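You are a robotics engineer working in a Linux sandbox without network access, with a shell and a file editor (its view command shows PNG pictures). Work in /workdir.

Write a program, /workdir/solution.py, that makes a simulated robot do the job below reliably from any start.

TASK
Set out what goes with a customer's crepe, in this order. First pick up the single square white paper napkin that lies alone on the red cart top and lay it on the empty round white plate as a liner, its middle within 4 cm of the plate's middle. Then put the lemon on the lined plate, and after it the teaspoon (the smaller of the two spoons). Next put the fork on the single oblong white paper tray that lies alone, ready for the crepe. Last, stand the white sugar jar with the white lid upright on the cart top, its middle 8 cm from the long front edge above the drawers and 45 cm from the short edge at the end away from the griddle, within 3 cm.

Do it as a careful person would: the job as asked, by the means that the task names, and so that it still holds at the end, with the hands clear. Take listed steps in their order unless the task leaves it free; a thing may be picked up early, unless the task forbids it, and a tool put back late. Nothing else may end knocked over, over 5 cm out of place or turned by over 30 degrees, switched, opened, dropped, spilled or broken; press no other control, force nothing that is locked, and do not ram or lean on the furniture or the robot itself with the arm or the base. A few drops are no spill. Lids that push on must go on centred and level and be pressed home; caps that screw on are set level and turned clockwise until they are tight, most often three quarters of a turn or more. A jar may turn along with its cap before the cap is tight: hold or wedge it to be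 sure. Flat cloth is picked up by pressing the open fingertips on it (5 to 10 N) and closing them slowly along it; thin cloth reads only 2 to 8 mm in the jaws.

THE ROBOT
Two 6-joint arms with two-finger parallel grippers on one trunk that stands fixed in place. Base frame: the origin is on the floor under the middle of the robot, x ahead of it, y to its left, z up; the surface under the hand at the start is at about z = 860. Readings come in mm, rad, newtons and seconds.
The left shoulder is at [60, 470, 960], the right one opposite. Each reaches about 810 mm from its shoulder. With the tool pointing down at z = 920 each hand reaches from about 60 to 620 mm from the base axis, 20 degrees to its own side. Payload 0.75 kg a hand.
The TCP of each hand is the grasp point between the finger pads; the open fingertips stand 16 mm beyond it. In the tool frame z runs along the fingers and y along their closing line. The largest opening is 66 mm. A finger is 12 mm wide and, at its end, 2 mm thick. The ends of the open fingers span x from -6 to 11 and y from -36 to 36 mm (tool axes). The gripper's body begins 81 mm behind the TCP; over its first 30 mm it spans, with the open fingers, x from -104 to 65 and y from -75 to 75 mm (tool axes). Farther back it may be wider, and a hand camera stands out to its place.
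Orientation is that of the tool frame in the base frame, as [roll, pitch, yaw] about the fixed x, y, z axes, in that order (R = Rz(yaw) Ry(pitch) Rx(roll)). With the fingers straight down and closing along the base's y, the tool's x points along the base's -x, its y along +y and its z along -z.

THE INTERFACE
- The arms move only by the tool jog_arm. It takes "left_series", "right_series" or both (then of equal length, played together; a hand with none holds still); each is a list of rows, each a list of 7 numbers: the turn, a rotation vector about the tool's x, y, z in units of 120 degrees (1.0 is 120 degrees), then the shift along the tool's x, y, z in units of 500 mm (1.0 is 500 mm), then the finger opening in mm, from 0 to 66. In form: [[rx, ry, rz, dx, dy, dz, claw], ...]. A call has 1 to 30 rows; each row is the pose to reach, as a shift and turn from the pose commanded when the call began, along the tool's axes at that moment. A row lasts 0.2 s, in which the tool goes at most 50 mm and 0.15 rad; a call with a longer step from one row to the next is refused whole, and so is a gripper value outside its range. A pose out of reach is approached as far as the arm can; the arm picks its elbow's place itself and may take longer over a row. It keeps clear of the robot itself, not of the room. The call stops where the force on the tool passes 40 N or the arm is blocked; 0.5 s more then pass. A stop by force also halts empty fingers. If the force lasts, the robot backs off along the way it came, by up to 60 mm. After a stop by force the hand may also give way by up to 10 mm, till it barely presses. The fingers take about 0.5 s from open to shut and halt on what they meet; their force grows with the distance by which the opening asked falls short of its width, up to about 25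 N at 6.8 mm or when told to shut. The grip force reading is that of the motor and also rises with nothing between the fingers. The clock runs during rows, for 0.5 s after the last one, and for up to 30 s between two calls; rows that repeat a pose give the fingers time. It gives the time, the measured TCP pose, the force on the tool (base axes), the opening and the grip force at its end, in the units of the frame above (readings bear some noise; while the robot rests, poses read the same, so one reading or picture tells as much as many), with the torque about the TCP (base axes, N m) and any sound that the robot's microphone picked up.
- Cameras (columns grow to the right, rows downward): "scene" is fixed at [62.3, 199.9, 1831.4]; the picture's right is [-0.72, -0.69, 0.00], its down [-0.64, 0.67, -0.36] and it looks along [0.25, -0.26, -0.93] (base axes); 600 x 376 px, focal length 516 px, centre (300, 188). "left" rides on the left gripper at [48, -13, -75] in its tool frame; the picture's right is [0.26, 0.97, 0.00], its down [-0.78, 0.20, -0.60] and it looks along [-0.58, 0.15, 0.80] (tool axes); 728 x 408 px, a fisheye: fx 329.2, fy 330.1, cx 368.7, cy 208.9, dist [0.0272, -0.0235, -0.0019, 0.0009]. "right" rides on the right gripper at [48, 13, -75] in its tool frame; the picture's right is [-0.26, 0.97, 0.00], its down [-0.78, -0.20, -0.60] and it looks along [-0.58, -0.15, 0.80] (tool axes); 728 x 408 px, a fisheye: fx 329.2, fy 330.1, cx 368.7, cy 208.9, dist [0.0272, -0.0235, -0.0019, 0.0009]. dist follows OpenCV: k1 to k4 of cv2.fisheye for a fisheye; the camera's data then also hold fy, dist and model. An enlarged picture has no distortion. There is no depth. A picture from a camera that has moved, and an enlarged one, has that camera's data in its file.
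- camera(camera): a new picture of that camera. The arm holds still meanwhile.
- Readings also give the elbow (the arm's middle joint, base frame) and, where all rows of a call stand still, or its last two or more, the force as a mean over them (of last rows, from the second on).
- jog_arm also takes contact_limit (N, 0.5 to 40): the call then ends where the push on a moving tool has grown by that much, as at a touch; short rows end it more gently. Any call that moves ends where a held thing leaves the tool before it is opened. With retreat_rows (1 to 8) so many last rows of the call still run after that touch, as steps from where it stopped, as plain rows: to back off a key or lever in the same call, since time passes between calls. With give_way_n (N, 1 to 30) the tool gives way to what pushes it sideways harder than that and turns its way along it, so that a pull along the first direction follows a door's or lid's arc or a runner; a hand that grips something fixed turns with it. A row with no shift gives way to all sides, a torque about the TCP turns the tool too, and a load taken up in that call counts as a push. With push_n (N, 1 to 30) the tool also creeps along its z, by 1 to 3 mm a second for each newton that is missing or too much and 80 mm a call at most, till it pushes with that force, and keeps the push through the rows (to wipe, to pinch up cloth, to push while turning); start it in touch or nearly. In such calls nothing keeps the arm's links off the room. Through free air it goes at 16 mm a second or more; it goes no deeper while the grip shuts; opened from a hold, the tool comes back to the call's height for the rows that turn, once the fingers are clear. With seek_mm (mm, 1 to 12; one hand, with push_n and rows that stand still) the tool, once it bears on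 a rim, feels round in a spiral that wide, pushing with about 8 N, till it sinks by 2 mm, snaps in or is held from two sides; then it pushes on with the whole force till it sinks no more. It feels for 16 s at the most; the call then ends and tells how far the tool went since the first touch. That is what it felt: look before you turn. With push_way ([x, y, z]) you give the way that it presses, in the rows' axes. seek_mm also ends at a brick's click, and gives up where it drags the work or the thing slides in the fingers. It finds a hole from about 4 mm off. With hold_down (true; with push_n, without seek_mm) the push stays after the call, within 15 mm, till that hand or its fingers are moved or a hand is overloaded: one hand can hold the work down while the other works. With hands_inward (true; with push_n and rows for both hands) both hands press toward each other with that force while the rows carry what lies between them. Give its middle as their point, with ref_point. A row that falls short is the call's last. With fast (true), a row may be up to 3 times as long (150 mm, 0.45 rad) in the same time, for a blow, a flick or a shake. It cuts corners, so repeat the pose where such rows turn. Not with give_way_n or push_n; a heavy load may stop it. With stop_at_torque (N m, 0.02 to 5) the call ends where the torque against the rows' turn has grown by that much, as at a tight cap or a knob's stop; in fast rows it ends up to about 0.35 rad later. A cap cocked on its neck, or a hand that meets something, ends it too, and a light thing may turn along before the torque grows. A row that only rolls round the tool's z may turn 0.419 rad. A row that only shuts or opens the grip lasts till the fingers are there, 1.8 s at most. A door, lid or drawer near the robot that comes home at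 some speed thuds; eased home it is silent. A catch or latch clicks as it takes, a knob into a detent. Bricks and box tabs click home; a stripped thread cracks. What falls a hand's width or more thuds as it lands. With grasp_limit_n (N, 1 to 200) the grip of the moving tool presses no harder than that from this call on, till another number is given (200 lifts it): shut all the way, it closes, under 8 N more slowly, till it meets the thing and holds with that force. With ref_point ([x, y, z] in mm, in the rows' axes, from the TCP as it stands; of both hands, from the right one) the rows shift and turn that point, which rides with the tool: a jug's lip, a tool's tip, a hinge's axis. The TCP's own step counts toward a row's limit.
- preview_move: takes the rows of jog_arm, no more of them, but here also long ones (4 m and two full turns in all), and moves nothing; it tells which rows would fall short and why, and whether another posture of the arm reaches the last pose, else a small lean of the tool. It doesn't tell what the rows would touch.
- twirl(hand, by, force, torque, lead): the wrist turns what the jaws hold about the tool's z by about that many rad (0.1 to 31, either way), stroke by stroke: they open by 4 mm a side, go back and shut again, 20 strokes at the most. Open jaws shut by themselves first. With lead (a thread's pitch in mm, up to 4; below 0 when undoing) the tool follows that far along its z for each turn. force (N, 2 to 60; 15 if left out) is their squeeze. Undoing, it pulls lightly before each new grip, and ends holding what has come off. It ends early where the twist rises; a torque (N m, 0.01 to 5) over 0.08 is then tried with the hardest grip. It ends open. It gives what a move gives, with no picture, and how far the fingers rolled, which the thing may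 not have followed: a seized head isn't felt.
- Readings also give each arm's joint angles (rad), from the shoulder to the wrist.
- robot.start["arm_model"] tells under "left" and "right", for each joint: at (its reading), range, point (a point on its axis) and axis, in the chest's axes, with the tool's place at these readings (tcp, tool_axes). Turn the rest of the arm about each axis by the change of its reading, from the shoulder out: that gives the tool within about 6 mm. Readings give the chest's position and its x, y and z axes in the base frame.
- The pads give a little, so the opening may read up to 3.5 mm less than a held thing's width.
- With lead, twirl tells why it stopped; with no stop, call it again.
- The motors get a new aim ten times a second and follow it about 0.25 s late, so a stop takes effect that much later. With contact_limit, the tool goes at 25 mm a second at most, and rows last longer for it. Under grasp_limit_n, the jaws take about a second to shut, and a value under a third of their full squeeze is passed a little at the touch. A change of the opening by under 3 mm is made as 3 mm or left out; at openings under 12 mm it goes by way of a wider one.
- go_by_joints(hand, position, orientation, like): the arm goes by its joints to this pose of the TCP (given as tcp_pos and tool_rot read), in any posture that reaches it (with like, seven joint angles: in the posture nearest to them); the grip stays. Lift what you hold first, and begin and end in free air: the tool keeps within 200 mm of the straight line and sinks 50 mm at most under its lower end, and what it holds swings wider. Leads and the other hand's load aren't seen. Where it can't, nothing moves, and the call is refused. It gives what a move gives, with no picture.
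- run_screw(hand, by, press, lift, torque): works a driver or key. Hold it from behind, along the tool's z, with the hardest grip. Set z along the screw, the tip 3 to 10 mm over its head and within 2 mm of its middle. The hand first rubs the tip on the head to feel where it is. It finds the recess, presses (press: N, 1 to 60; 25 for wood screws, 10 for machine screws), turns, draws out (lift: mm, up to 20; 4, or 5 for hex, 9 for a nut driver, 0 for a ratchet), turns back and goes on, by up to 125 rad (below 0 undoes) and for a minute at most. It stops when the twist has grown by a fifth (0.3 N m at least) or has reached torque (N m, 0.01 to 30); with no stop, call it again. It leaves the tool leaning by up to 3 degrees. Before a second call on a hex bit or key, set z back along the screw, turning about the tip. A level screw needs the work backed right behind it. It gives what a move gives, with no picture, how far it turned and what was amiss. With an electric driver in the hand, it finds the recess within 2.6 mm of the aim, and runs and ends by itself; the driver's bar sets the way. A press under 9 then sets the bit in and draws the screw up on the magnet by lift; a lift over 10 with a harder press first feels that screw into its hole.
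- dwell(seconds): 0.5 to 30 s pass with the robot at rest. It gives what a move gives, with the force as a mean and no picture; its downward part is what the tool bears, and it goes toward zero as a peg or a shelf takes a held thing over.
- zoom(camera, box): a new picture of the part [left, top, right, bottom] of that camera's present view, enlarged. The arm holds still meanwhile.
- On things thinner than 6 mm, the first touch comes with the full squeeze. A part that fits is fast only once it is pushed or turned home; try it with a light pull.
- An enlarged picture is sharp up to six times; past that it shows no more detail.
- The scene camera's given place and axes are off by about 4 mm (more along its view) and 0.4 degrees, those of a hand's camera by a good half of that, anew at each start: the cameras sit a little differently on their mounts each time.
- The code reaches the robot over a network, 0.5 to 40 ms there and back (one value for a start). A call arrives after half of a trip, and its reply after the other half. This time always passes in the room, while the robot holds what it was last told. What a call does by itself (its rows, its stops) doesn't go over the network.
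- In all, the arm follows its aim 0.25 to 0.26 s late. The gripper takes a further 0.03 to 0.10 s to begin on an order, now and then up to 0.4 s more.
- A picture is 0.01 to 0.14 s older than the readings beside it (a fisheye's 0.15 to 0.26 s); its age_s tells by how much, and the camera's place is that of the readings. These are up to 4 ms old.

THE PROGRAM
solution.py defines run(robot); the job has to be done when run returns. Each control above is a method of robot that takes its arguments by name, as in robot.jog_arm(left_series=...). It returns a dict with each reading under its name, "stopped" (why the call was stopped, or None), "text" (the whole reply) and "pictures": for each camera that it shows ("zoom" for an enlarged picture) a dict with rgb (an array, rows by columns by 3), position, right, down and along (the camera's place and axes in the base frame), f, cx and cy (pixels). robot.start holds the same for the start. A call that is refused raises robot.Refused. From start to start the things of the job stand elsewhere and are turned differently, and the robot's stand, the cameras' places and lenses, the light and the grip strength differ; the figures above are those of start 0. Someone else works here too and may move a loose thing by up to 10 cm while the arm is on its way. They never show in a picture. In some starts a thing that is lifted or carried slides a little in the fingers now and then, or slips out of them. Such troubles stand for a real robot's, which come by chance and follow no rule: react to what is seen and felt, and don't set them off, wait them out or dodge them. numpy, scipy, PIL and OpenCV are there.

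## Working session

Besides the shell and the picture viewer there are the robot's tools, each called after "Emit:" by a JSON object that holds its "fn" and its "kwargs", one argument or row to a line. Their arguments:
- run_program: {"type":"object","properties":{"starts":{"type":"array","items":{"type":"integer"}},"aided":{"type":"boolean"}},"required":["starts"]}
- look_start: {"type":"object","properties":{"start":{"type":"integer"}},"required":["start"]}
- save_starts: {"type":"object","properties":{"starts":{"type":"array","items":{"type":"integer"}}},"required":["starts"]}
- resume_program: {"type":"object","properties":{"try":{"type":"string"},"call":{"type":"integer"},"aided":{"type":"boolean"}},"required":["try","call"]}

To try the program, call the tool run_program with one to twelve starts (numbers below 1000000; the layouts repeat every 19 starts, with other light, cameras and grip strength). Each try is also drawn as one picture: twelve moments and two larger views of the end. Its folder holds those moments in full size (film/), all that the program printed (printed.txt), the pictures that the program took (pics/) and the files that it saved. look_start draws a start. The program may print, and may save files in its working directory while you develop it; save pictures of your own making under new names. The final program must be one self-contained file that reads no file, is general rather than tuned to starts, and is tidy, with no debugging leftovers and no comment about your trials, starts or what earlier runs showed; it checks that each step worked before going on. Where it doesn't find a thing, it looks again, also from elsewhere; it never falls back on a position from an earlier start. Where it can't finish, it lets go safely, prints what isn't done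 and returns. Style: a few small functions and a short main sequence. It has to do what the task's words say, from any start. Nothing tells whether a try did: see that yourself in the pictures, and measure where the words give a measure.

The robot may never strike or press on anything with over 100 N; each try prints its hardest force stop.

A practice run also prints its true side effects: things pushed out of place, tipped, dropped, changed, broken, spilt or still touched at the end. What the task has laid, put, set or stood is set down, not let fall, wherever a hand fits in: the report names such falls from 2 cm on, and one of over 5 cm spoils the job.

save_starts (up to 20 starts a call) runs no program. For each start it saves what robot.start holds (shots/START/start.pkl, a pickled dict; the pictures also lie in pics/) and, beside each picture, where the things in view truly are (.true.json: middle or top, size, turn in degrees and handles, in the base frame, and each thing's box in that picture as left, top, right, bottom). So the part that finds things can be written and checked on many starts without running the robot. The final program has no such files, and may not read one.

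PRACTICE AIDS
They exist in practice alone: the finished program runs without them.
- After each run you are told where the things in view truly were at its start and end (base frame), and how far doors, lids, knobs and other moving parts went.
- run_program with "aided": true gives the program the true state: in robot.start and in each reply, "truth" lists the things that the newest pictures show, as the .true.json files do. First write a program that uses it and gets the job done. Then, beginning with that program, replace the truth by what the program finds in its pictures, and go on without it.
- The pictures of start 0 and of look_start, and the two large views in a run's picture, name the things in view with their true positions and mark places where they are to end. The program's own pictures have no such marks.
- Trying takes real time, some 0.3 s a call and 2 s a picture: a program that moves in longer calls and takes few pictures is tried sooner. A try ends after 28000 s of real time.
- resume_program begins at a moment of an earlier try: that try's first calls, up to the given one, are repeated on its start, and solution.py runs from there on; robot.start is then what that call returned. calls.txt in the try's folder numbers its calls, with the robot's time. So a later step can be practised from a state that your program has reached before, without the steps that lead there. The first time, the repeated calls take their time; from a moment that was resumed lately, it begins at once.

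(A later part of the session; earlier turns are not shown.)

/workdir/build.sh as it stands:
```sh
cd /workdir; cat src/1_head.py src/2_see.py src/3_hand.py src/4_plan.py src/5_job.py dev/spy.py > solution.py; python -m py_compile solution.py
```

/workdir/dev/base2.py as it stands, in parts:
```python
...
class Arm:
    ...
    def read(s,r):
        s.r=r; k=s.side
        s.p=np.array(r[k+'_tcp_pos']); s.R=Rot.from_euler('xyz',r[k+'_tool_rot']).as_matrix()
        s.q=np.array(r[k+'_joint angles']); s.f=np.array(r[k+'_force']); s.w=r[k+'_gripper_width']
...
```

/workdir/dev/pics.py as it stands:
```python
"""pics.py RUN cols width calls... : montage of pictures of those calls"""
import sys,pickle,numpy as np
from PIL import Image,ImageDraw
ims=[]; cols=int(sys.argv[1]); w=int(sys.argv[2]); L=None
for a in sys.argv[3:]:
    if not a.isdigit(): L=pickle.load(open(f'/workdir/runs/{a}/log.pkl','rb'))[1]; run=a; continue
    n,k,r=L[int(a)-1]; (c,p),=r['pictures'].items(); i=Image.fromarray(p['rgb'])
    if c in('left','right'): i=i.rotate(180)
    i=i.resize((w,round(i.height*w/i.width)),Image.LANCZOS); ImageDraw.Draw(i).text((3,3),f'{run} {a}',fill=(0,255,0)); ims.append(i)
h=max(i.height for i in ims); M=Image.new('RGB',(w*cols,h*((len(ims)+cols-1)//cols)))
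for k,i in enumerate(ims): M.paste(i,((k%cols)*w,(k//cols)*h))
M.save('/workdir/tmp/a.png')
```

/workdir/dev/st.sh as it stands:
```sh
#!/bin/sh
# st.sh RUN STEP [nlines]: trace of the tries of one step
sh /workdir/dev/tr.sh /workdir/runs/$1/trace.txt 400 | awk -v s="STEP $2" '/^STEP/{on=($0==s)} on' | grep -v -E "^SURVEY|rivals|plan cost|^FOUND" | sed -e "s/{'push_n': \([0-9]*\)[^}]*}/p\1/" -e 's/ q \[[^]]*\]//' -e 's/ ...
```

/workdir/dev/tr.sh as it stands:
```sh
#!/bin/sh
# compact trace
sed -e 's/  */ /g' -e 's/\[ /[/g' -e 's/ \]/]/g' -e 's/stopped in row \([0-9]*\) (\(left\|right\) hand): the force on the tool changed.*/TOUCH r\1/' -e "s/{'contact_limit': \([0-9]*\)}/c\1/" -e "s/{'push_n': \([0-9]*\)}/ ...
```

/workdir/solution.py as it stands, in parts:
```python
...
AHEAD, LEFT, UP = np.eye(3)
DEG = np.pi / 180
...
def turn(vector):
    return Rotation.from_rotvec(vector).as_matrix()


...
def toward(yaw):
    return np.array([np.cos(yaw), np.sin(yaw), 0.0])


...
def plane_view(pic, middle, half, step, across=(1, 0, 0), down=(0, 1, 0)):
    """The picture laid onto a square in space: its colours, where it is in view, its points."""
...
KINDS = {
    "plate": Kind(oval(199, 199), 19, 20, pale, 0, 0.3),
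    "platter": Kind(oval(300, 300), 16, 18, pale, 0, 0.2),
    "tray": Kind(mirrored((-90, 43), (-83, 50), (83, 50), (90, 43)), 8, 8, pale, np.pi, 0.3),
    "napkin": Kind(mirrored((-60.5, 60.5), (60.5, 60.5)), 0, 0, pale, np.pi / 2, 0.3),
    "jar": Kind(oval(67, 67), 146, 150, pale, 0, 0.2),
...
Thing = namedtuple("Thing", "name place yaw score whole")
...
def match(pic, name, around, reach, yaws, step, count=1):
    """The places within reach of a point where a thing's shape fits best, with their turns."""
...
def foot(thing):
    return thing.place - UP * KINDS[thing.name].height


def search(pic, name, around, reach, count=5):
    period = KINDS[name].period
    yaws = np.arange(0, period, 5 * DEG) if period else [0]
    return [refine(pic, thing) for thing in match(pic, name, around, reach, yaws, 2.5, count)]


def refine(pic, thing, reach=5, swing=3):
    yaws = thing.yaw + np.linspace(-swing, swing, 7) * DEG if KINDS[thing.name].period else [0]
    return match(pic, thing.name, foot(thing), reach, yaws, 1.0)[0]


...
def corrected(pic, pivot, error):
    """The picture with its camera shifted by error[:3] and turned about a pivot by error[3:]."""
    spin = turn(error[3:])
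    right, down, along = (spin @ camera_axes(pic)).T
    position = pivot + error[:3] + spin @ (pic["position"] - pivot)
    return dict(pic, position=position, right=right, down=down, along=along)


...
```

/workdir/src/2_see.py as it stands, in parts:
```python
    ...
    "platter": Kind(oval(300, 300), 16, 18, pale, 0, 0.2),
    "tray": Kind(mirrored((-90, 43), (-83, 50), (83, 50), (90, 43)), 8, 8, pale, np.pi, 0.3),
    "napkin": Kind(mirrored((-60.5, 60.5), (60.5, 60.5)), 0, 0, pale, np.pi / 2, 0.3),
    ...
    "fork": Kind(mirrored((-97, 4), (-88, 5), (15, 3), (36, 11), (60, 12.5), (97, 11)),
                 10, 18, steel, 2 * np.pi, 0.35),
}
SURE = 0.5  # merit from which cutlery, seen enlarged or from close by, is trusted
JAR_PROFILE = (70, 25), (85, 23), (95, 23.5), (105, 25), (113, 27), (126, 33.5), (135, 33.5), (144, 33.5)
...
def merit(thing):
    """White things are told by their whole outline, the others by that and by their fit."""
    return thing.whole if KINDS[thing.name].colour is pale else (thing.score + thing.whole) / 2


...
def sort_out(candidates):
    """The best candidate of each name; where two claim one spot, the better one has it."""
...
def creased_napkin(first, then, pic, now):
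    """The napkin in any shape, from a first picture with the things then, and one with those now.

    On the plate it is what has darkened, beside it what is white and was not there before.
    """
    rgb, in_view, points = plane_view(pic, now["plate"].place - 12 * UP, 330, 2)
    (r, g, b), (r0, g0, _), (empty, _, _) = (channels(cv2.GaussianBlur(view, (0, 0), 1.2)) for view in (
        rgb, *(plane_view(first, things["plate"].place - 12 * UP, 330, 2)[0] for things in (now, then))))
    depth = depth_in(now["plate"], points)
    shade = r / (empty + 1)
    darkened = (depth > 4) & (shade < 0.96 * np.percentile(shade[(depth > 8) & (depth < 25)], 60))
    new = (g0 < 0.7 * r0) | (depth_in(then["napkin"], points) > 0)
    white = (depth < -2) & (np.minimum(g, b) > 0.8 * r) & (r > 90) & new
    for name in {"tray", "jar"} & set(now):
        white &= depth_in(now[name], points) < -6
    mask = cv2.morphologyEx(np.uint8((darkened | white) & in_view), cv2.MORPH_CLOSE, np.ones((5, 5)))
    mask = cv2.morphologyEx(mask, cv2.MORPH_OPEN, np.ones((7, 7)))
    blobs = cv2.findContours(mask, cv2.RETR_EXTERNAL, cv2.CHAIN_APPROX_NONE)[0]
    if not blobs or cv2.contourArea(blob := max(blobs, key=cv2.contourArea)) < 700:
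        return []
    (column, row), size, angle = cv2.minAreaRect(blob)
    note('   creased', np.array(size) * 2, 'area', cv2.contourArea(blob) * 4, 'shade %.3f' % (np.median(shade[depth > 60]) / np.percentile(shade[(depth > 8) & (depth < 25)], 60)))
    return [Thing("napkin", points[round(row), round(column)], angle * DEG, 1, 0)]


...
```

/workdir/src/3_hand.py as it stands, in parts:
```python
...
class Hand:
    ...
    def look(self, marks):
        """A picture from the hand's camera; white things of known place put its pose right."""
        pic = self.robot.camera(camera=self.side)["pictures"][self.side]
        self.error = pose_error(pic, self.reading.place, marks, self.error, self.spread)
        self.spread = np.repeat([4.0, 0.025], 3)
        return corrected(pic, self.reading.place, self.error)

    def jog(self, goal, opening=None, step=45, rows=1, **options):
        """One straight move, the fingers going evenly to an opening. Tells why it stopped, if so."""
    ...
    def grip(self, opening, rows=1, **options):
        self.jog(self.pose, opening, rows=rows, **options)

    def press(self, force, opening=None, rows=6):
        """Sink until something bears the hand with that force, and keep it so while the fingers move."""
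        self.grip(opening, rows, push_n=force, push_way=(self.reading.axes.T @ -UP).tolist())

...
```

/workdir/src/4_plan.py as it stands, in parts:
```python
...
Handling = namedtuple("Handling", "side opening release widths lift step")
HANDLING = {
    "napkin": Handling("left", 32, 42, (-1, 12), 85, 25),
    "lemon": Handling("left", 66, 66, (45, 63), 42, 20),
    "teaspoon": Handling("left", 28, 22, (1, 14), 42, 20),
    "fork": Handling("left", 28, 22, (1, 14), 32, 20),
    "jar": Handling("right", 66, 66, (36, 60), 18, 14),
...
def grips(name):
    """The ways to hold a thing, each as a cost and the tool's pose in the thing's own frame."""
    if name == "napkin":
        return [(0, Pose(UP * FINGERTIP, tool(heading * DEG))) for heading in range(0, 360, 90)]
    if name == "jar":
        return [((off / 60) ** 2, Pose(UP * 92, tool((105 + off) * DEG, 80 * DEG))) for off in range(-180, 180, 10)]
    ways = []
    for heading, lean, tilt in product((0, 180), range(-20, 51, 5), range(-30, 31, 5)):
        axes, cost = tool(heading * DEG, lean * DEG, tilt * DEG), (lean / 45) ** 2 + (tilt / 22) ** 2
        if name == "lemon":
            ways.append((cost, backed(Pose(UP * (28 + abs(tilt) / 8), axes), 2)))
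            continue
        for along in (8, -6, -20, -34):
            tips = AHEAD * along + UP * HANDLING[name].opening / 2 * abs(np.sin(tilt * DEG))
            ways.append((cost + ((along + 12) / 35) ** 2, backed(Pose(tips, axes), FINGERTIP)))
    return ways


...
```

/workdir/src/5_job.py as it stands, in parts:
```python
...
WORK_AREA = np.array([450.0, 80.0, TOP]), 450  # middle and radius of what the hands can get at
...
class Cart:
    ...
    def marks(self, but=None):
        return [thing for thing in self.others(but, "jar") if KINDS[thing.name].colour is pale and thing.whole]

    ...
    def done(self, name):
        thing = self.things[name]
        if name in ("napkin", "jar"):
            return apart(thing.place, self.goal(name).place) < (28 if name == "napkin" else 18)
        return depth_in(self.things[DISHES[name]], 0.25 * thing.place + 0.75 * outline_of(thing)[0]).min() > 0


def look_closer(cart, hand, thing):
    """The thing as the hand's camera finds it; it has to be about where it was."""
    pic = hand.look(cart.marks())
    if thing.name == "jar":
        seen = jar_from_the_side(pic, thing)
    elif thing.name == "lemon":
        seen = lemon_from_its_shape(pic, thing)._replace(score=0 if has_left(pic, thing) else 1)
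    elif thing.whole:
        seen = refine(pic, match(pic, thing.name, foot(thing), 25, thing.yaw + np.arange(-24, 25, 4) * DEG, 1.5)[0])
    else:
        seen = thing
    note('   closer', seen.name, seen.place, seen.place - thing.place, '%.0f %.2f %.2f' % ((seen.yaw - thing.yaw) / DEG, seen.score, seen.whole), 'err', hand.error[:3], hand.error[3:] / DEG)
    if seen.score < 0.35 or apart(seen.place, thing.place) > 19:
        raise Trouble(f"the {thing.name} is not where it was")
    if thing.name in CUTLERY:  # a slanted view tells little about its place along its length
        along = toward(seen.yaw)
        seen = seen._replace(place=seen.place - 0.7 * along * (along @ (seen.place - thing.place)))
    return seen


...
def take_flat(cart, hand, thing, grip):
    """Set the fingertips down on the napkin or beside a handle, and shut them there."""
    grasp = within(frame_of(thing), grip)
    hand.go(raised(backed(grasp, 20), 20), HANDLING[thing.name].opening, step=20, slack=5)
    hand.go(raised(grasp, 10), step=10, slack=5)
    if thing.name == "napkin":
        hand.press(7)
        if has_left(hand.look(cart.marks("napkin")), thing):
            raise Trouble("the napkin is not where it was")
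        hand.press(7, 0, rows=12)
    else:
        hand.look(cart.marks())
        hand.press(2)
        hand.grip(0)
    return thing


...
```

View /workdir/tmp/a.png

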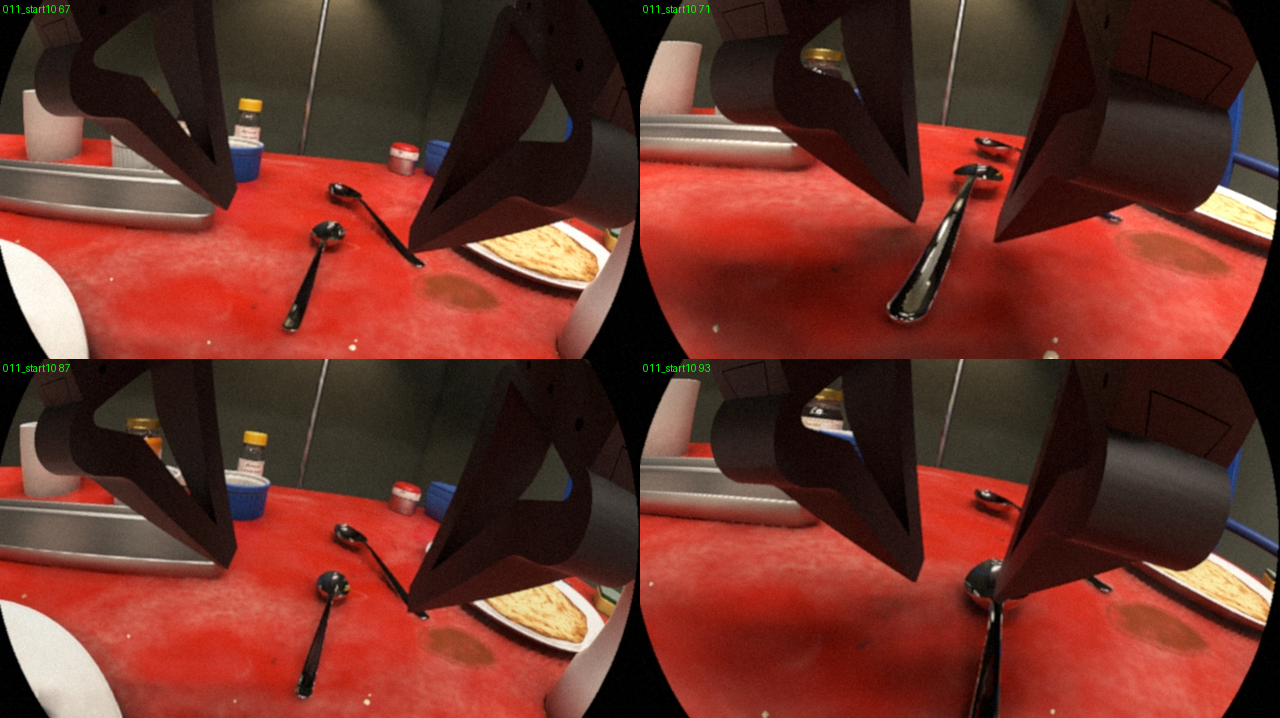

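```bash
cd /workdir && python dev/pics.py 3 480 011_start9 117 125 160 011_start8 105 011_start4 66 84
```

```text
(no output)
```

View /workdir/tmp/a.png

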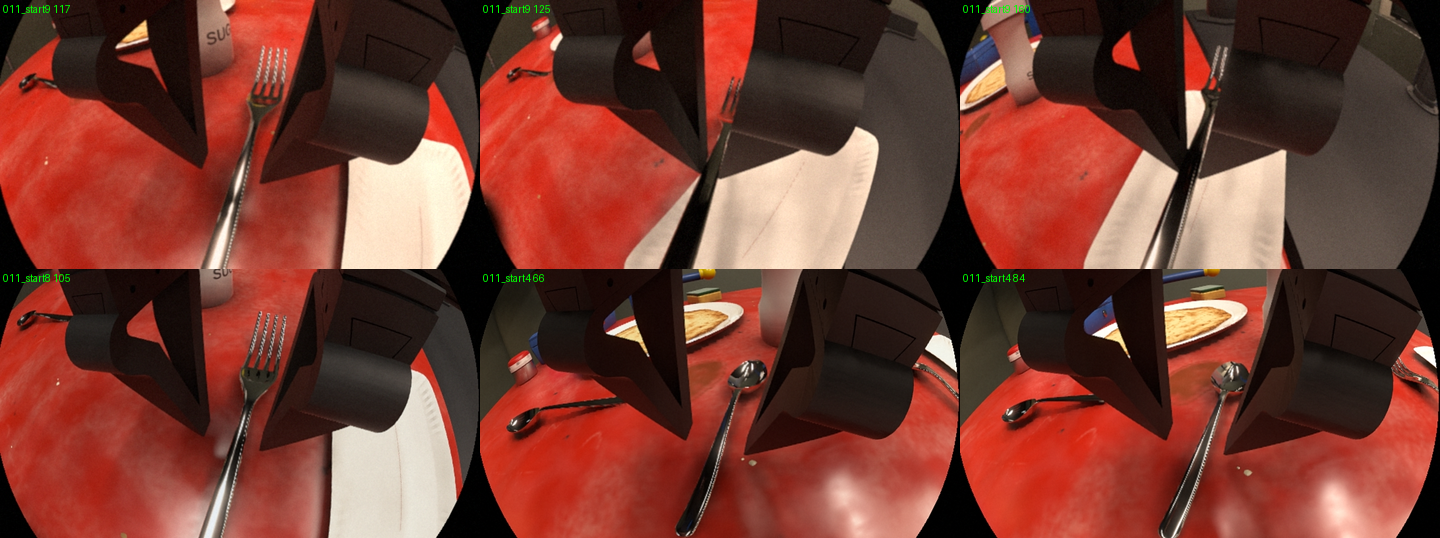

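```bash
cd /workdir && cat > tmp/p14.py <<'EOF'
import pickle,sys,glob,re
src=open('solution.py').read().split('# ---- development only')[0]; note=lambda *a:0; exec(src)
np.set_printoptions(precision=1,suppress=True)
for run in sorted(glob.glob('runs/011_*')):
    st,L=pickle.load(open(f'{run}/log.pkl','rb')); lines=open(run+'/trace.txt').read().split('\n'); th=None
    for l in lines:
        if l.startswith('FOUND'): yaw=float(re.search(r'yaw=(?:np.float64\()?([-\d.]+)',l).group(1))
        m=re.match(r'\s+closer (teaspoon|fork) \[(.*?)\] \[.*?\] (-?\d+) (\S+) \S+ err \[(.*?)\] \[(.*?)\]',l)
        if m: th=Thing(m[1],np.array(m[2].split(),float),yaw+float(m[3])*DEG,1,1); err=np.r_[np.array(m[5].split(),float),np.array(m[6].split(),float)*DEG]; sc=m[4]
        elif th and "camera': 'left" in l:
            i=int(l.split()[0]); r=L[i-1][2]; pic=corrected(r['pictures']['left'],np.array(r['left_tcp_pos']),err)
            seen=refine(pic, match(pic, th.name, foot(th), 25, th.yaw + np.arange(-24, 25, 4) * DEG, 1.5)[0]); d=turn(-UP*th.yaw)@(seen.place-th.place)
            T=[t['centre'] for t in r['truth'] if t['name']==th.name]
            print(run[-7:],i,th.name,'hover',sc,'close %.2f %.2f'%(seen.score,seen.whole),d[:2],'%.0f'%((seen.yaw-th.yaw)/DEG),T and (np.array(T[0])-th.place)[:2]); th=None
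EOF
python tmp/p14.py
```

```text
Traceback (most recent call last):
  File "/workdir/tmp/p14.py", line 11, in <module>
    i=int(l.split()[0]); r=L[i-1][2]; pic=corrected(r['pictures']['left'],np.array(r['left_tcp_pos']),err)
                                                                                   ~^^^^^^^^^^^^^^^^
KeyError: 'left_tcp_pos'
```

```bash
cd /workdir && sed -i "s/np.array(r\['left_tcp_pos'\])/np.array(L[i-2][2]['left_tcp_pos'])/" tmp/p14.py && python tmp/p14.py
```

```text
start10 71 teaspoon hover 0.73 close 0.55 0.32 [3.5 0.8] 0 [ 1.5 -4. ]
start10 93 teaspoon hover 0.79 close 0.25 0.00 [-10.5  -9. ] 6 [-39.  -1.]
start10 110 teaspoon hover 0.77 close 0.59 0.71 [2.3 1.1] 1 [ 6.  -6.5]
start10 139 fork hover 0.65 close 0.65 0.34 [12.   1.5] 1 [5.5 1.5]
start17 112 teaspoon hover 0.72 close 0.53 0.00 [-1.5 -0.1] 0 [-1.  -4.5]
start17 144 fork hover 0.66 close 0.44 0.00 [29.  0.] 0 [  5. -75.]
start17 162 fork hover 0.62 close 0.67 0.38 [12.9 -2. ] 0 [2.5 6.5]
_start4 66 teaspoon hover 0.78 close 0.66 0.86 [ 2.  -0.7] 1 [3.5 2.5]
_start4 84 teaspoon hover 0.82 close 0.59 0.70 [ 0.6 -0.3] 1 [2.5 5. ]
_start4 113 fork hover 0.66 close 0.63 0.22 [ 9.  -0.5] -1 [0.  9.5]
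_start5 70 teaspoon hover 0.74 close 0.65 0.47 [ 2.4 -2.6] 0 [-0.5  1. ]
_start5 98 fork hover 0.70 close 0.62 0.29 [7.5 0. ] 0 [ 3.5 11.5]
_start8 66 teaspoon hover 0.71 close 0.55 0.00 [-2.3  1.8] -2 [-5.5  6. ]
_start8 105 fork hover 0.66 close 0.60 0.24 [ 9.5 -1.5] 0 [-0.5 12.5]
_start9 70 teaspoon hover 0.73 close 0.62 0.38 [ 7.  -0.5] 1 [-2.  6.]
_start9 99 fork hover 0.57 close 0.52 0.03 [29.  6.] 1 [  8.5 -47.5]
_start9 117 fork hover 0.55 close 0.56 0.34 [10.  -1.3] 0 [ 0.5 18.5]
_start9 152 fork hover 0.54 close 0.55 0.61 [24.  -1.9] 0 [2.  6.5]
```

```bash
cd /workdir && cat > tmp/p15.py <<'EOF'
import pickle,sys,glob,re
src=open('solution.py').read().split('# ---- development only')[0]; note=lambda *a:0; exec(src)
np.set_printoptions(precision=0,suppress=True)
acc=[]
for run in sorted(glob.glob('runs/011_*')):
    st,L=pickle.load(open(f'{run}/log.pkl','rb')); lines=open(run+'/trace.txt').read().split('\n'); th=None
    for l in lines:
        if l.startswith('FOUND'): yaw=float(re.search(r'yaw=(?:np.float64\()?([-\d.]+)',l).group(1)); pl=np.array(re.search(r'array\(\[(.*?)\]',l)[1].split(','),float)
        m=re.match(r'\s+closer (fork) \[(.*?)\] \[.*?\] (-?\d+) (\S+) \S+ err \[(.*?)\] \[(.*?)\]',l)
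        if m: th=1; err=np.r_[np.array(m[5].split(),float),np.array(m[6].split(),float)*DEG]; j=i
        elif "camera': 'left" in l:
            i=int(l.split()[0])
            if not th: continue
            out=[]
            for k in (j,i):
                pic=corrected(L[k-1][2]['pictures']['left'],np.array(L[k-2][2]['left_tcp_pos']),err)
                for h in (10,14,18):
                    KINDS['fork']=KINDS['fork']._replace(height=h)
                    seen=refine(pic, match(pic, 'fork', pl-10*UP, 35, yaw + np.arange(-8, 9, 4) * DEG, 1.5)[0]); d=turn(-UP*yaw)@(seen.place-pl)
                    out.append('%.2f %3.0f %2.0f'%(seen.score,*d[:2]))
                if run[-2:] in('t9',): acc.append(plane_view(pic,pl,130,1,toward(yaw),toward(yaw+np.pi/2))[0][95:165])
            print(run[-7:],i,' | '.join(out)); th=None
cv2.imwrite('tmp/a.png',cv2.resize(np.vstack([np.hstack(acc[i:i+2]) for i in range(0,len(acc),2)])[...,::-1],None,fx=2,fy=2))
EOF
python tmp/p15.py
```

```text
start10 139 0.65   6 -1 | 0.64   1 -1 | 0.62  -3 -2 | 0.65  16  0 | 0.61   8 -0 | 0.57  -0 -2
start17 144 0.66   8 -1 | 0.65   5 -2 | 0.64   1 -2 | 0.47  40 -1 | 0.49  40 -3 | 0.51  40 -3
start17 162 0.62  10 -2 | 0.61   6 -2 | 0.60   1 -3 | 0.68  22 -2 | 0.64  14 -2 | 0.61   5 -4
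_start4 113 0.66   7  0 | 0.64   4 -1 | 0.63   1 -0 | 0.63  16 -0 | 0.60   9 -1 | 0.56   3 -1
_start5 98 0.70   8 -2 | 0.68   4 -2 | 0.66   1 -2 | 0.62  16 -2 | 0.59   8 -3 | 0.56   0 -3
_start8 105 0.66   8 -0 | 0.65   6 -1 | 0.63   2 -1 | 0.62  19 -1 | 0.57  13 -1 | 0.52   6 -2
_start9 99 0.57   2 -0 | 0.56   1 -2 | 0.55  -1 -2 | 0.57  38  6 | 0.57  40  5 | 0.57  40  5
_start9 117 0.55  11 -0 | 0.54   8 -1 | 0.53   3 -2 | 0.56  21 -2 | 0.52  13 -2 | 0.49   5 -3
_start9 152 0.55   1 -1 | 0.53  -0 -1 | 0.52  -0 -1 | 0.55  24 -3 | 0.52  16 -4 | 0.46   7 -5
```

View /workdir/tmp/a.png

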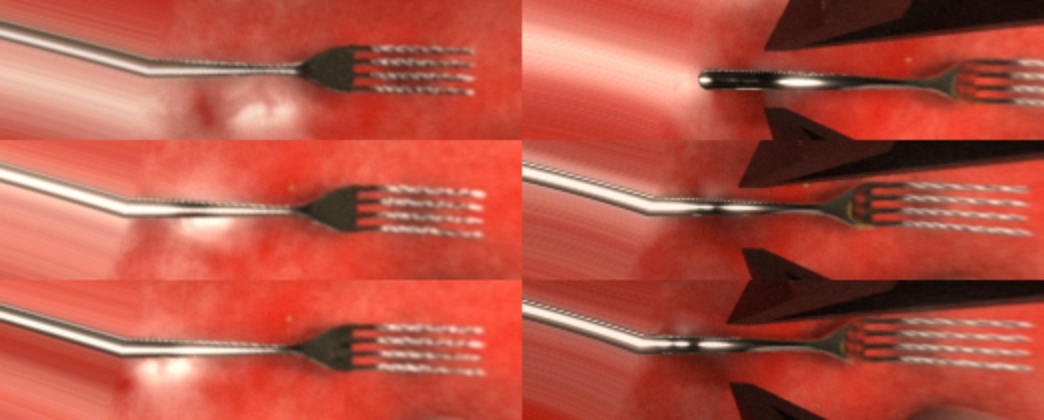

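```bash
cd /workdir && python - <<'EOF'
def sub(p,*pairs):
    s=open(p).read()
    for a,b in pairs:
        assert a in s,(p,a)
        s=s.replace(a,b)
    open(p,'w').write(s)
sub('src/2_see.py',
('''                 10, 18, steel, 2 * np.pi, 0.35),''','''                 15, 22, steel, 2 * np.pi, 0.35),'''),
('8, 8, pale, np.pi, 0.3)','8, 8, pale, np.pi, 0.24)'),
('SURE = 0.5 ','SURE = 0.48 '),
('''"""White things are told by their whole outline, the others by that and by their fit."""''','''"""White things are told by their whole outline, the others by their fit unless a part is missing."""'''),
('(thing.score + thing.whole) / 2','min(thing.score, thing.whole + 0.3)'),
('(r, g, b), (r0, g0, _), (empty, _, _) =','(r, g, b), (r0, g0, _), empty ='),
('shade = r / (empty + 1)','shade = (g + b) / (empty[1] + empty[2] + 1)'),
('cv2.MORPH_CLOSE, np.ones((5, 5)))\n    mask = cv2.morphologyEx(mask, cv2.MORPH_OPEN, np.ones((7, 7)))','cv2.MORPH_CLOSE, np.ones((15, 15)))\n    mask = cv2.morphologyEx(mask, cv2.MORPH_OPEN, np.ones((5, 5)))'),
)
sub('src/3_hand.py',('def press(self, force, opening=None, rows=6):','def press(self, force, opening=None, rows=8):'))
sub('src/4_plan.py',
('Handling("left", 32, 42, (-1, 12), 85, 25)','Handling("left", 28, 31, (0.6, 12), 85, 25)'),
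('Handling("left", 28, 22, (1, 14), 42, 20)','Handling("left", 28, 22, (1, 14), 55, 20)'),
('Handling("left", 28, 22, (1, 14), 32, 20)','Handling("left", 28, 22, (1, 14), 55, 20)'),
('for along in (8, -6, -20, -34):','for along in (2, -10, -22, -34):'),
('((along + 12) / 35) ** 2','(along / 40) ** 2'),
)
sub('src/5_job.py',
('''        hand.look(cart.marks())
        hand.press(2)
        hand.grip(0)
''','''        look_closer(cart, hand, thing)
        for opening in (14, 0):  # the tips of a tilted hand rise as they close
            hand.press(5)
            hand.grip(opening)
'''),
('''        hand.press(2)
        hand.jog(raised''','''        hand.press(5, rows=14)
        hand.jog(raised'''),
("(28 if name == \"napkin\" else 18)","(30 if name == \"napkin\" else 20)"),
)
EOF
sh build.sh
cat > tmp/p11.py <<'EOF'
import pickle,sys,glob
src=open('solution.py').read().split('# ---- development only')[0]; note=lambda *a:print(*a[1:],end=' '); exec(src)
np.set_printoptions(precision=0,suppress=True)
for run in sorted(glob.glob('runs/009_*')+glob.glob('runs/011_*')):
    L=pickle.load(open(f'{run}/log.pkl','rb'))[1]
    S=[r['pictures']['scene'] for n,k,r in L if n=='camera' and k['camera']=='scene'][:2]
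    T=[{t.name:t for t in sort_out([t for n in ('plate','napkin','tray','jar') for t in search(p,n,*WORK_AREA)])} for p in S]
    for gain in (1,None):
        if gain is None:
            gain=275/np.median(plane_view(S[0],T[0]['plate'].place,40,2)[0][...,1]); S=[dict(p,rgb=np.clip(p['rgb']*gain,0,255).astype(np.uint8)) for p in S]
        r=creased_napkin(S[0],T[0],S[1],T[1]); print(r and (r[0].place-T[1]['plate'].place)[:2],end=' || ')
    print()
EOF
python tmp/p11.py
```

```text
[131. 144.] area 16364.0 shade 0.922 [-4. -8.] || [127. 137.] area 11720.0 shade 0.953 [-26.  -6.] || 
[140. 112.] area 12682.0 shade 0.909 [ 4. -8.] || [134. 102.] area 9174.0 shade 0.943 [  2. -10.] || 
[133. 144.] area 14926.0 shade 0.901 [-2.  0.] || [119. 137.] area 10752.0 shade 0.939 [-8. -2.] || 
[132. 145.] area 14430.0 shade 0.937 [  0. -10.] || [150.  93.] area 7390.0 shade 0.963 [ -4. -20.] || 
[134. 132.] area 13738.0 shade 0.896 [4. 2.] || [124. 120.] area 10302.0 shade 0.925 [4. 2.] || 
[139. 135.] area 15318.0 shade 0.911 [ 4. -2.] || [116. 134.] area 12160.0 shade 0.943 [2. 0.] || 
[114. 153.] area 14010.0 shade 0.928 [-2. -8.] || [103. 143.] area 7682.0 shade 0.952 [-4. -8.] || 
[134. 142.] area 15554.0 shade 0.913 [-10.  -6.] || [130. 138.] area 12726.0 shade 0.943 [-10. -10.] || 
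```

Emit:
{"fn": "run_program", "kwargs": {
  "starts": [1,2,3,6,7,16],
  "aided": true
}}

```text
start 1: the program ran to its end; ended at 274 s after 162 calls; force stops 0; side effects: none; picture: runs/012_start1/film.png
truly, at the start (base frame, mm): paper napkin middle [290.0, 280.0, 860.0], its own corners [[227.0, 338.0, 860.0], [232.0, 217.0, 860.0], [353.0, 222.0, 860.0], [348.0, 343.0, 860.0]], 100% lying open; side plate middle [480.0, 260.0, 870.0], turned -90.0 degrees; lemon middle [448.0, 78.0, 888.0], turned 45.0 degrees; teaspoon middle [584.0, 43.0, 867.0], turned 164.0 degrees; fork middle [370.0, 50.0, 871.0], turned -90.0 degrees; paper tray middle [270.0, 50.0, 864.0], turned 0.0 degrees; sugar jar middle [450.0, -100.0, 928.0], turned -90.0 degrees; cart front strip top [320.0, 540.0, 860.0], turned -90.0 degrees; white sugar lid middle [450.0, -100.0, 994.0], turned -90.0 degrees; steel ladle tray middle [715.0, 297.0, 868.0], turned -89.0 degrees; oil dish middle [680.0, 540.0, 875.0], turned -90.0 degrees; crepe middle [620.0, -250.0, 866.0], its own corners [[534.0, -164.0, 866.0], [533.0, -337.0, 866.0], [707.0, -337.0, 866.0], [695.0, -149.0, 866.0]], 100% lying open; crepe platter middle [620.0, -250.0, 869.0], turned -90.0 degrees
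truly, at the end (base frame, mm): paper napkin middle [477.0, 249.0, 870.0], its own corners [[427.0, 305.0, 866.0], [417.0, 218.0, 871.0], [521.0, 189.0, 873.0], [539.0, 288.0, 866.0]], 85% lying open; side plate middle [482.0, 259.0, 870.0], turned -90.0 degrees; lemon middle [478.0, 288.0, 895.0], turned 4.0 degrees; teaspoon middle [490.0, 223.0, 875.0], turned -155.0 degrees; fork middle [272.0, 53.0, 874.0], turned -89.0 degrees; paper tray middle [270.0, 50.0, 864.0], turned 0.0 degrees; sugar jar middle [277.0, -143.0, 928.0], turned -90.0 degrees; cart front strip top [320.0, 540.0, 860.0], turned -90.0 degrees; white sugar lid middle [277.0, -143.0, 994.0], turned -90.0 degrees
the fork is not where it was

start 2: the program ran to its end; ended at 325 s after 170 calls; force stops 0; side effects: none; picture: runs/012_start2/film.png
truly, at the start (base frame, mm): paper napkin middle [290.0, 280.0, 860.0], its own corners [[227.0, 338.0, 860.0], [232.0, 217.0, 860.0], [353.0, 222.0, 860.0], [348.0, 343.0, 860.0]], 100% lying open; side plate middle [480.0, 260.0, 870.0], turned -90.0 degrees; lemon middle [439.0, 98.0, 888.0], turned -102.0 degrees; teaspoon middle [558.0, 70.0, 867.0], turned 138.0 degrees; fork middle [370.0, 50.0, 871.0], turned -90.0 degrees; paper tray middle [270.0, 50.0, 864.0], turned 0.0 degrees; sugar jar middle [450.0, -100.0, 928.0], turned -90.0 degrees; cart front strip top [320.0, 540.0, 860.0], turned -90.0 degrees; white sugar lid middle [450.0, -100.0, 994.0], turned -90.0 degrees; crepe griddle plug middle [510.0, 543.0, 978.0], turned -180.0 degrees; steel ladle tray middle [715.0, 297.0, 868.0], turned -89.0 degrees; oil dish middle [680.0, 540.0, 875.0], turned -90.0 degrees
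truly, at the end (base frame, mm): paper napkin middle [490.0, 257.0, 871.0], its own corners [[449.0, 320.0, 877.0], [422.0, 221.0, 869.0], [534.0, 191.0, 875.0], [547.0, 295.0, 865.0]], 85% lying open; side plate middle [480.0, 260.0, 870.0], turned -90.0 degrees; lemon middle [485.0, 283.0, 895.0], turned -172.0 degrees; teaspoon middle [477.0, 220.0, 876.0], turned -175.0 degrees; fork middle [267.0, 52.0, 874.0], turned -88.0 degrees; paper tray middle [270.0, 50.0, 864.0], turned 0.0 degrees; sugar jar middle [290.0, -145.0, 928.0], turned -91.0 degrees; cart front strip top [320.0, 540.0, 860.0], turned -90.0 degrees; white sugar lid middle [290.0, -145.0, 994.0], turned -91.0 degrees
the jar is not where it was

start 3: the program ran to its end; ended at 247 s after 142 calls; force stops 0; side effects: none; picture: runs/012_start3/film.png
truly, at the start (base frame, mm): paper napkin middle [290.0, 330.0, 860.0], its own corners [[227.0, 388.0, 860.0], [232.0, 267.0, 860.0], [353.0, 272.0, 860.0], [348.0, 393.0, 860.0]], 100% lying open; side plate middle [480.0, 310.0, 870.0], turned -90.0 degrees; lemon middle [442.0, 84.0, 888.0], turned 93.0 degrees; teaspoon middle [601.0, 92.0, 867.0], turned -10.0 degrees; fork middle [370.0, 100.0, 871.0], turned -90.0 degrees; paper tray middle [270.0, 100.0, 864.0], turned 0.0 degrees; sugar jar middle [450.0, -50.0, 928.0], turned -90.0 degrees; cart front strip top [320.0, 590.0, 860.0], turned -90.0 degrees; sponge middle [520.0, -440.0, 876.0]; coin middle [620.0, -420.0, 861.0], turned -10.0 degrees; coin middle [660.0, -470.0, 861.0], turned -50.0 degrees; crepe griddle plug middle [510.0, 593.0, 978.0], turned -180.0 degrees; coin middle [700.0, -430.0, 861.0], turned -90.0 degrees; white sugar lid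 middle [450.0, -50.0, 994.0], turned -90.0 degrees; crepe middle [620.0, -200.0, 866.0], its own corners [[534.0, -114.0, 866.0], [533.0, -287.0, 866.0], [707.0, -287.0, 866.0], [695.0, -99.0, 866.0]], 100% lying open; crepe platter middle [620.0, -200.0, 869.0], turned -90.0 degrees
truly, at the end (base frame, mm): paper napkin middle [482.0, 307.0, 870.0], its own corners [[435.0, 363.0, 866.0], [421.0, 267.0, 870.0], [527.0, 254.0, 870.0], [539.0, 342.0, 866.0]], 83% lying open; side plate middle [480.0, 310.0, 870.0], turned -90.0 degrees; lemon middle [489.0, 337.0, 895.0], turned -177.0 degrees; teaspoon middle [487.0, 271.0, 876.0], turned 18.0 degrees; fork middle [268.0, 102.0, 874.0], turned -89.0 degrees; paper tray middle [270.0, 100.0, 864.0], turned 0.0 degrees; sugar jar middle [284.0, -93.0, 928.0], turned -90.0 degrees; cart front strip top [320.0, 590.0, 860.0], turned -90.0 degrees; white sugar lid middle [284.0, -93.0, 994.0], turned -90.0 degrees

start 6: the program ran to its end; ended at 249 s after 144 calls; force stops 0; side effects: none; picture: runs/012_start6/film.png
truly, at the start (base frame, mm): paper napkin middle [290.0, 330.0, 860.0], its own corners [[228.0, 388.0, 860.0], [232.0, 267.0, 860.0], [353.0, 272.0, 860.0], [348.0, 393.0, 860.0]], 100% lying open; side plate middle [480.0, 310.0, 870.0], turned -90.0 degrees; lemon middle [438.0, 139.0, 888.0], turned 66.0 degrees; teaspoon middle [575.0, 92.0, 867.0], turned 13.0 degrees; fork middle [370.0, 100.0, 871.0], turned -90.0 degrees; paper tray middle [270.0, 100.0, 864.0], turned 0.0 degrees; sugar jar middle [450.0, -50.0, 928.0], turned -90.0 degrees; cart front strip top [320.0, 590.0, 860.0], turned -90.0 degrees; white sugar lid middle [450.0, -50.0, 994.0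], turned -90.0 degrees; crepe middle [620.0, -200.0, 866.0], its own corners [[534.0, -114.0, 866.0], [533.0, -287.0, 866.0], [707.0, -287.0, 866.0], [695.0, -99.0, 866.0]], 100% lying open; crepe platter middle [620.0, -200.0, 869.0], turned -90.0 degrees
truly, at the end (base frame, mm): paper napkin middle [471.0, 289.0, 872.0], its own corners [[429.0, 347.0, 866.0], [418.0, 259.0, 873.0], [502.0, 234.0, 872.0], [529.0, 313.0, 866.0]], 68% lying open; side plate middle [480.0, 310.0, 870.0], turned -90.0 degrees; lemon middle [482.0, 335.0, 895.0], turned 6.0 degrees; teaspoon middle [486.0, 275.0, 876.0], turned 8.0 degrees; fork middle [268.0, 101.0, 874.0], turned -88.0 degrees; paper tray middle [270.0, 100.0, 864.0], turned 0.0 degrees; sugar jar middle [273.0, -96.0, 928.0], turned -90.0 degrees; cart front strip top [320.0, 590.0, 860.0], turned -90.0 degrees; white sugar lid middle [273.0, -96.0, 994.0], turned -90.0 degrees

start 7: the program ran to its end; ended at 246 s after 144 calls; force stops 0; side effects: none; picture: runs/012_start7/film.png
truly, at the start (base frame, mm): paper napkin middle [290.0, 280.0, 860.0], its own corners [[227.0, 338.0, 860.0], [232.0, 217.0, 860.0], [353.0, 222.0, 860.0], [348.0, 343.0, 860.0]], 100% lying open; side plate middle [480.0, 260.0, 870.0], turned -90.0 degrees; lemon middle [450.0, 50.0, 888.0], turned -90.0 degrees; teaspoon middle [552.0, 34.0, 867.0], turned -83.0 degrees; fork middle [370.0, 50.0, 871.0], turned -90.0 degrees; paper tray middle [270.0, 50.0, 864.0], turned 0.0 degrees; sugar jar middle [450.0, -100.0, 928.0], turned -90.0 degrees; cart front strip top [320.0, 540.0, 860.0], turned -90.0 degrees; white sugar lid middle [450.0, -100.0, 994.0], turned -90.0 degrees; crepe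 griddle plug middle [510.0, 543.0, 978.0], turned 180.0 degrees; crepe middle [620.0, -250.0, 866.0], its own corners [[534.0, -164.0, 866.0], [533.0, -337.0, 866.0], [707.0, -337.0, 866.0], [695.0, -149.0, 866.0]], 100% lying open; crepe platter middle [620.0, -250.0, 869.0], turned -90.0 degrees
truly, at the end (base frame, mm): paper napkin middle [468.0, 241.0, 873.0], its own corners [[413.0, 277.0, 866.0], [417.0, 223.0, 869.0], [516.0, 185.0, 874.0], [525.0, 281.0, 866.0]], 67% lying open; side plate middle [480.0, 260.0, 870.0], turned -90.0 degrees; lemon middle [486.0, 287.0, 895.0], turned -1.0 degrees; teaspoon middle [476.0, 218.0, 877.0], turned -3.0 degrees; fork middle [269.0, 49.0, 874.0], turned -88.0 degrees; paper tray middle [270.0, 50.0, 864.0], turned 0.0 degrees; sugar jar middle [284.0, -143.0, 928.0], turned -91.0 degrees; cart front strip top [320.0, 540.0, 860.0], turned -90.0 degrees; white sugar lid middle [284.0, -143.0, 994.0], turned -91.0 degrees

start 16: the program ran to its end; ended at 234 s after 130 calls; force stops 0; side effects: none; picture: runs/012_start16/film.png
truly, at the start (base frame, mm): paper napkin middle [290.0, 280.0, 860.0], its own corners [[227.0, 338.0, 860.0], [232.0, 217.0, 860.0], [353.0, 222.0, 860.0], [348.0, 343.0, 860.0]], 100% lying open; side plate middle [480.0, 260.0, 870.0], turned -90.0 degrees; lemon middle [447.0, 47.0, 888.0], turned 132.0 degrees; teaspoon middle [664.0, 69.0, 867.0], turned -3.0 degrees; fork middle [370.0, 50.0, 871.0], turned -90.0 degrees; paper tray middle [270.0, 50.0, 864.0], turned 0.0 degrees; sugar jar middle [450.0, -100.0, 928.0], turned -90.0 degrees; cart front strip top [320.0, 540.0, 860.0], turned -90.0 degrees; white sugar lid middle [450.0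, -100.0, 994.0], turned -90.0 degrees; crepe griddle plug middle [510.0, 543.0, 978.0], turned 180.0 degrees; steel ladle tray middle [715.0, 297.0, 868.0], turned -89.0 degrees; crepe middle [620.0, -250.0, 866.0], its own corners [[534.0, -164.0, 866.0], [533.0, -337.0, 866.0], [707.0, -337.0, 866.0], [695.0, -149.0, 866.0]], 100% lying open; crepe platter middle [620.0, -250.0, 869.0], turned -90.0 degrees
truly, at the end (base frame, mm): paper napkin middle [488.0, 242.0, 871.0], its own corners [[444.0, 301.0, 882.0], [427.0, 210.0, 867.0], [534.0, 179.0, 880.0], [549.0, 285.0, 866.0]], 83% lying open; side plate middle [480.0, 260.0, 870.0], turned -90.0 degrees; lemon middle [485.0, 286.0, 895.0], turned -179.0 degrees; teaspoon middle [664.0, 69.0, 867.0], turned -3.0 degrees; fork middle [370.0, 50.0, 871.0], turned -90.0 degrees; paper tray middle [270.0, 50.0, 864.0], turned 0.0 degrees; sugar jar middle [450.0, -100.0, 928.0], turned -90.0 degrees; cart front strip top [320.0, 540.0, 860.0], turned -90.0 degrees; white sugar lid middle [450.0, -100.0, 994.0], turned -90.0 degrees
the teaspoon is not where it was
the teaspoon is not where it was
the teaspoon is not where it was
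the teaspoon is not where it was
the teaspoon is not where it was
the teaspoon does not get to its place; not done: teaspoon, fork, jar
```

```bash
cd /workdir && sh dev/st.sh 012_start16 teaspoon 11; grep -h "closer tea" runs/012_start{1,2,3,6,7}/trace.txt | sed -e 's/  */ /g' -e 's/err.*//' -e 's/closer teaspoon \[[^]]*\]//' | paste - -; cat > dev/calls.sh <<'EOF'
#!/bin/sh
# calls.sh RUN STEP pattern : call numbers of pictures in a step
awk -v s="STEP $2" '/^STEP/{on=($0==s)} on' /workdir/runs/$1/trace.txt | grep -E "^[0-9]+ (camera|zoom).*$3" | cut -d' ' -f1
EOF
python dev/pics.py 4 380 012_start16 $(sh dev/calls.sh 012_start16 teaspoon left | sed -n 2,3p) 012_start6 $(sh dev/calls.sh 012_start6 napkin left | tail -3) $(sh dev/calls.sh 012_start6 lemon box | head -1) 012_start7 $(sh dev/calls.sh 012_start7 napkin left | tail -3) $(sh dev/calls.sh 012_start7 lemon box | head -1) 012_start3 $(sh dev/calls.sh 012_start3 lemon box | head -1) 012_start1 $(sh dev/calls.sh 012_start1 lemon box | head -1)
```

```text
STEP teaspoon
61 110.0 l [390.3 215.1 1057.2] F [-11.2 8.7 -4.8] w 65.8 0.1 
 high err [1.4 7.2 -2.2] [2.1 1.8 0.2]
63 112.6 l [564.3 83. 944.2] F [-14.4 13.7 2.1] w 65.8 0.0 
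 closer teaspoon [670. 62.5 868.] [5. -2.5 0.] -1 0.74 0.30 err [5.5 4. -2.9] [2.8 1.7 1.7]
65 114.3 l [614.6 66.7 906.9] F [-18.6 14.4 2.7] w 27.8 0.1 
66 115.7 l [628.7 60.8 886.3] F [-21.5 18.1 2.7] w 27.8 0.1 
 closer teaspoon [695.4 64.2 868.] [29. 1.5 0.] 0 0.61 0.27 err [5.7 4.2 -3.3] [2.9 1.3 1.8]
TROUBLE the teaspoon is not where it was
68 117.4 l [617.9 68.3 886.2] F [20.8 -17.3 -6.1] w 27.8 0.1 
69 118.7 l [576.9 80.2 931.5] F [18.5 -16.7 -4.8] w 27.8 0.0 
  [ 0. -3. 0.] 1 0.73 0.00 	  [0. 0. 0.] 0 0.73 0.00 
  [0. 4.5 0. ] -1 0.62 0.05 	  [3. 0. 0.] -1 0.48 0.00 
  [1.5 3. 0. ] 0 0.83 0.92 	  [2.5 1. 0. ] 0 0.71 0.87 
  [-3. -1.5 0. ] 0 0.76 0.35 	  [1.5 1.5 0. ] 0 0.64 0.34 
  [-0.5 0.5 0. ] 1 0.77 0.88 	  [0. 0.5 0. ] 1 0.52 0.29 
```

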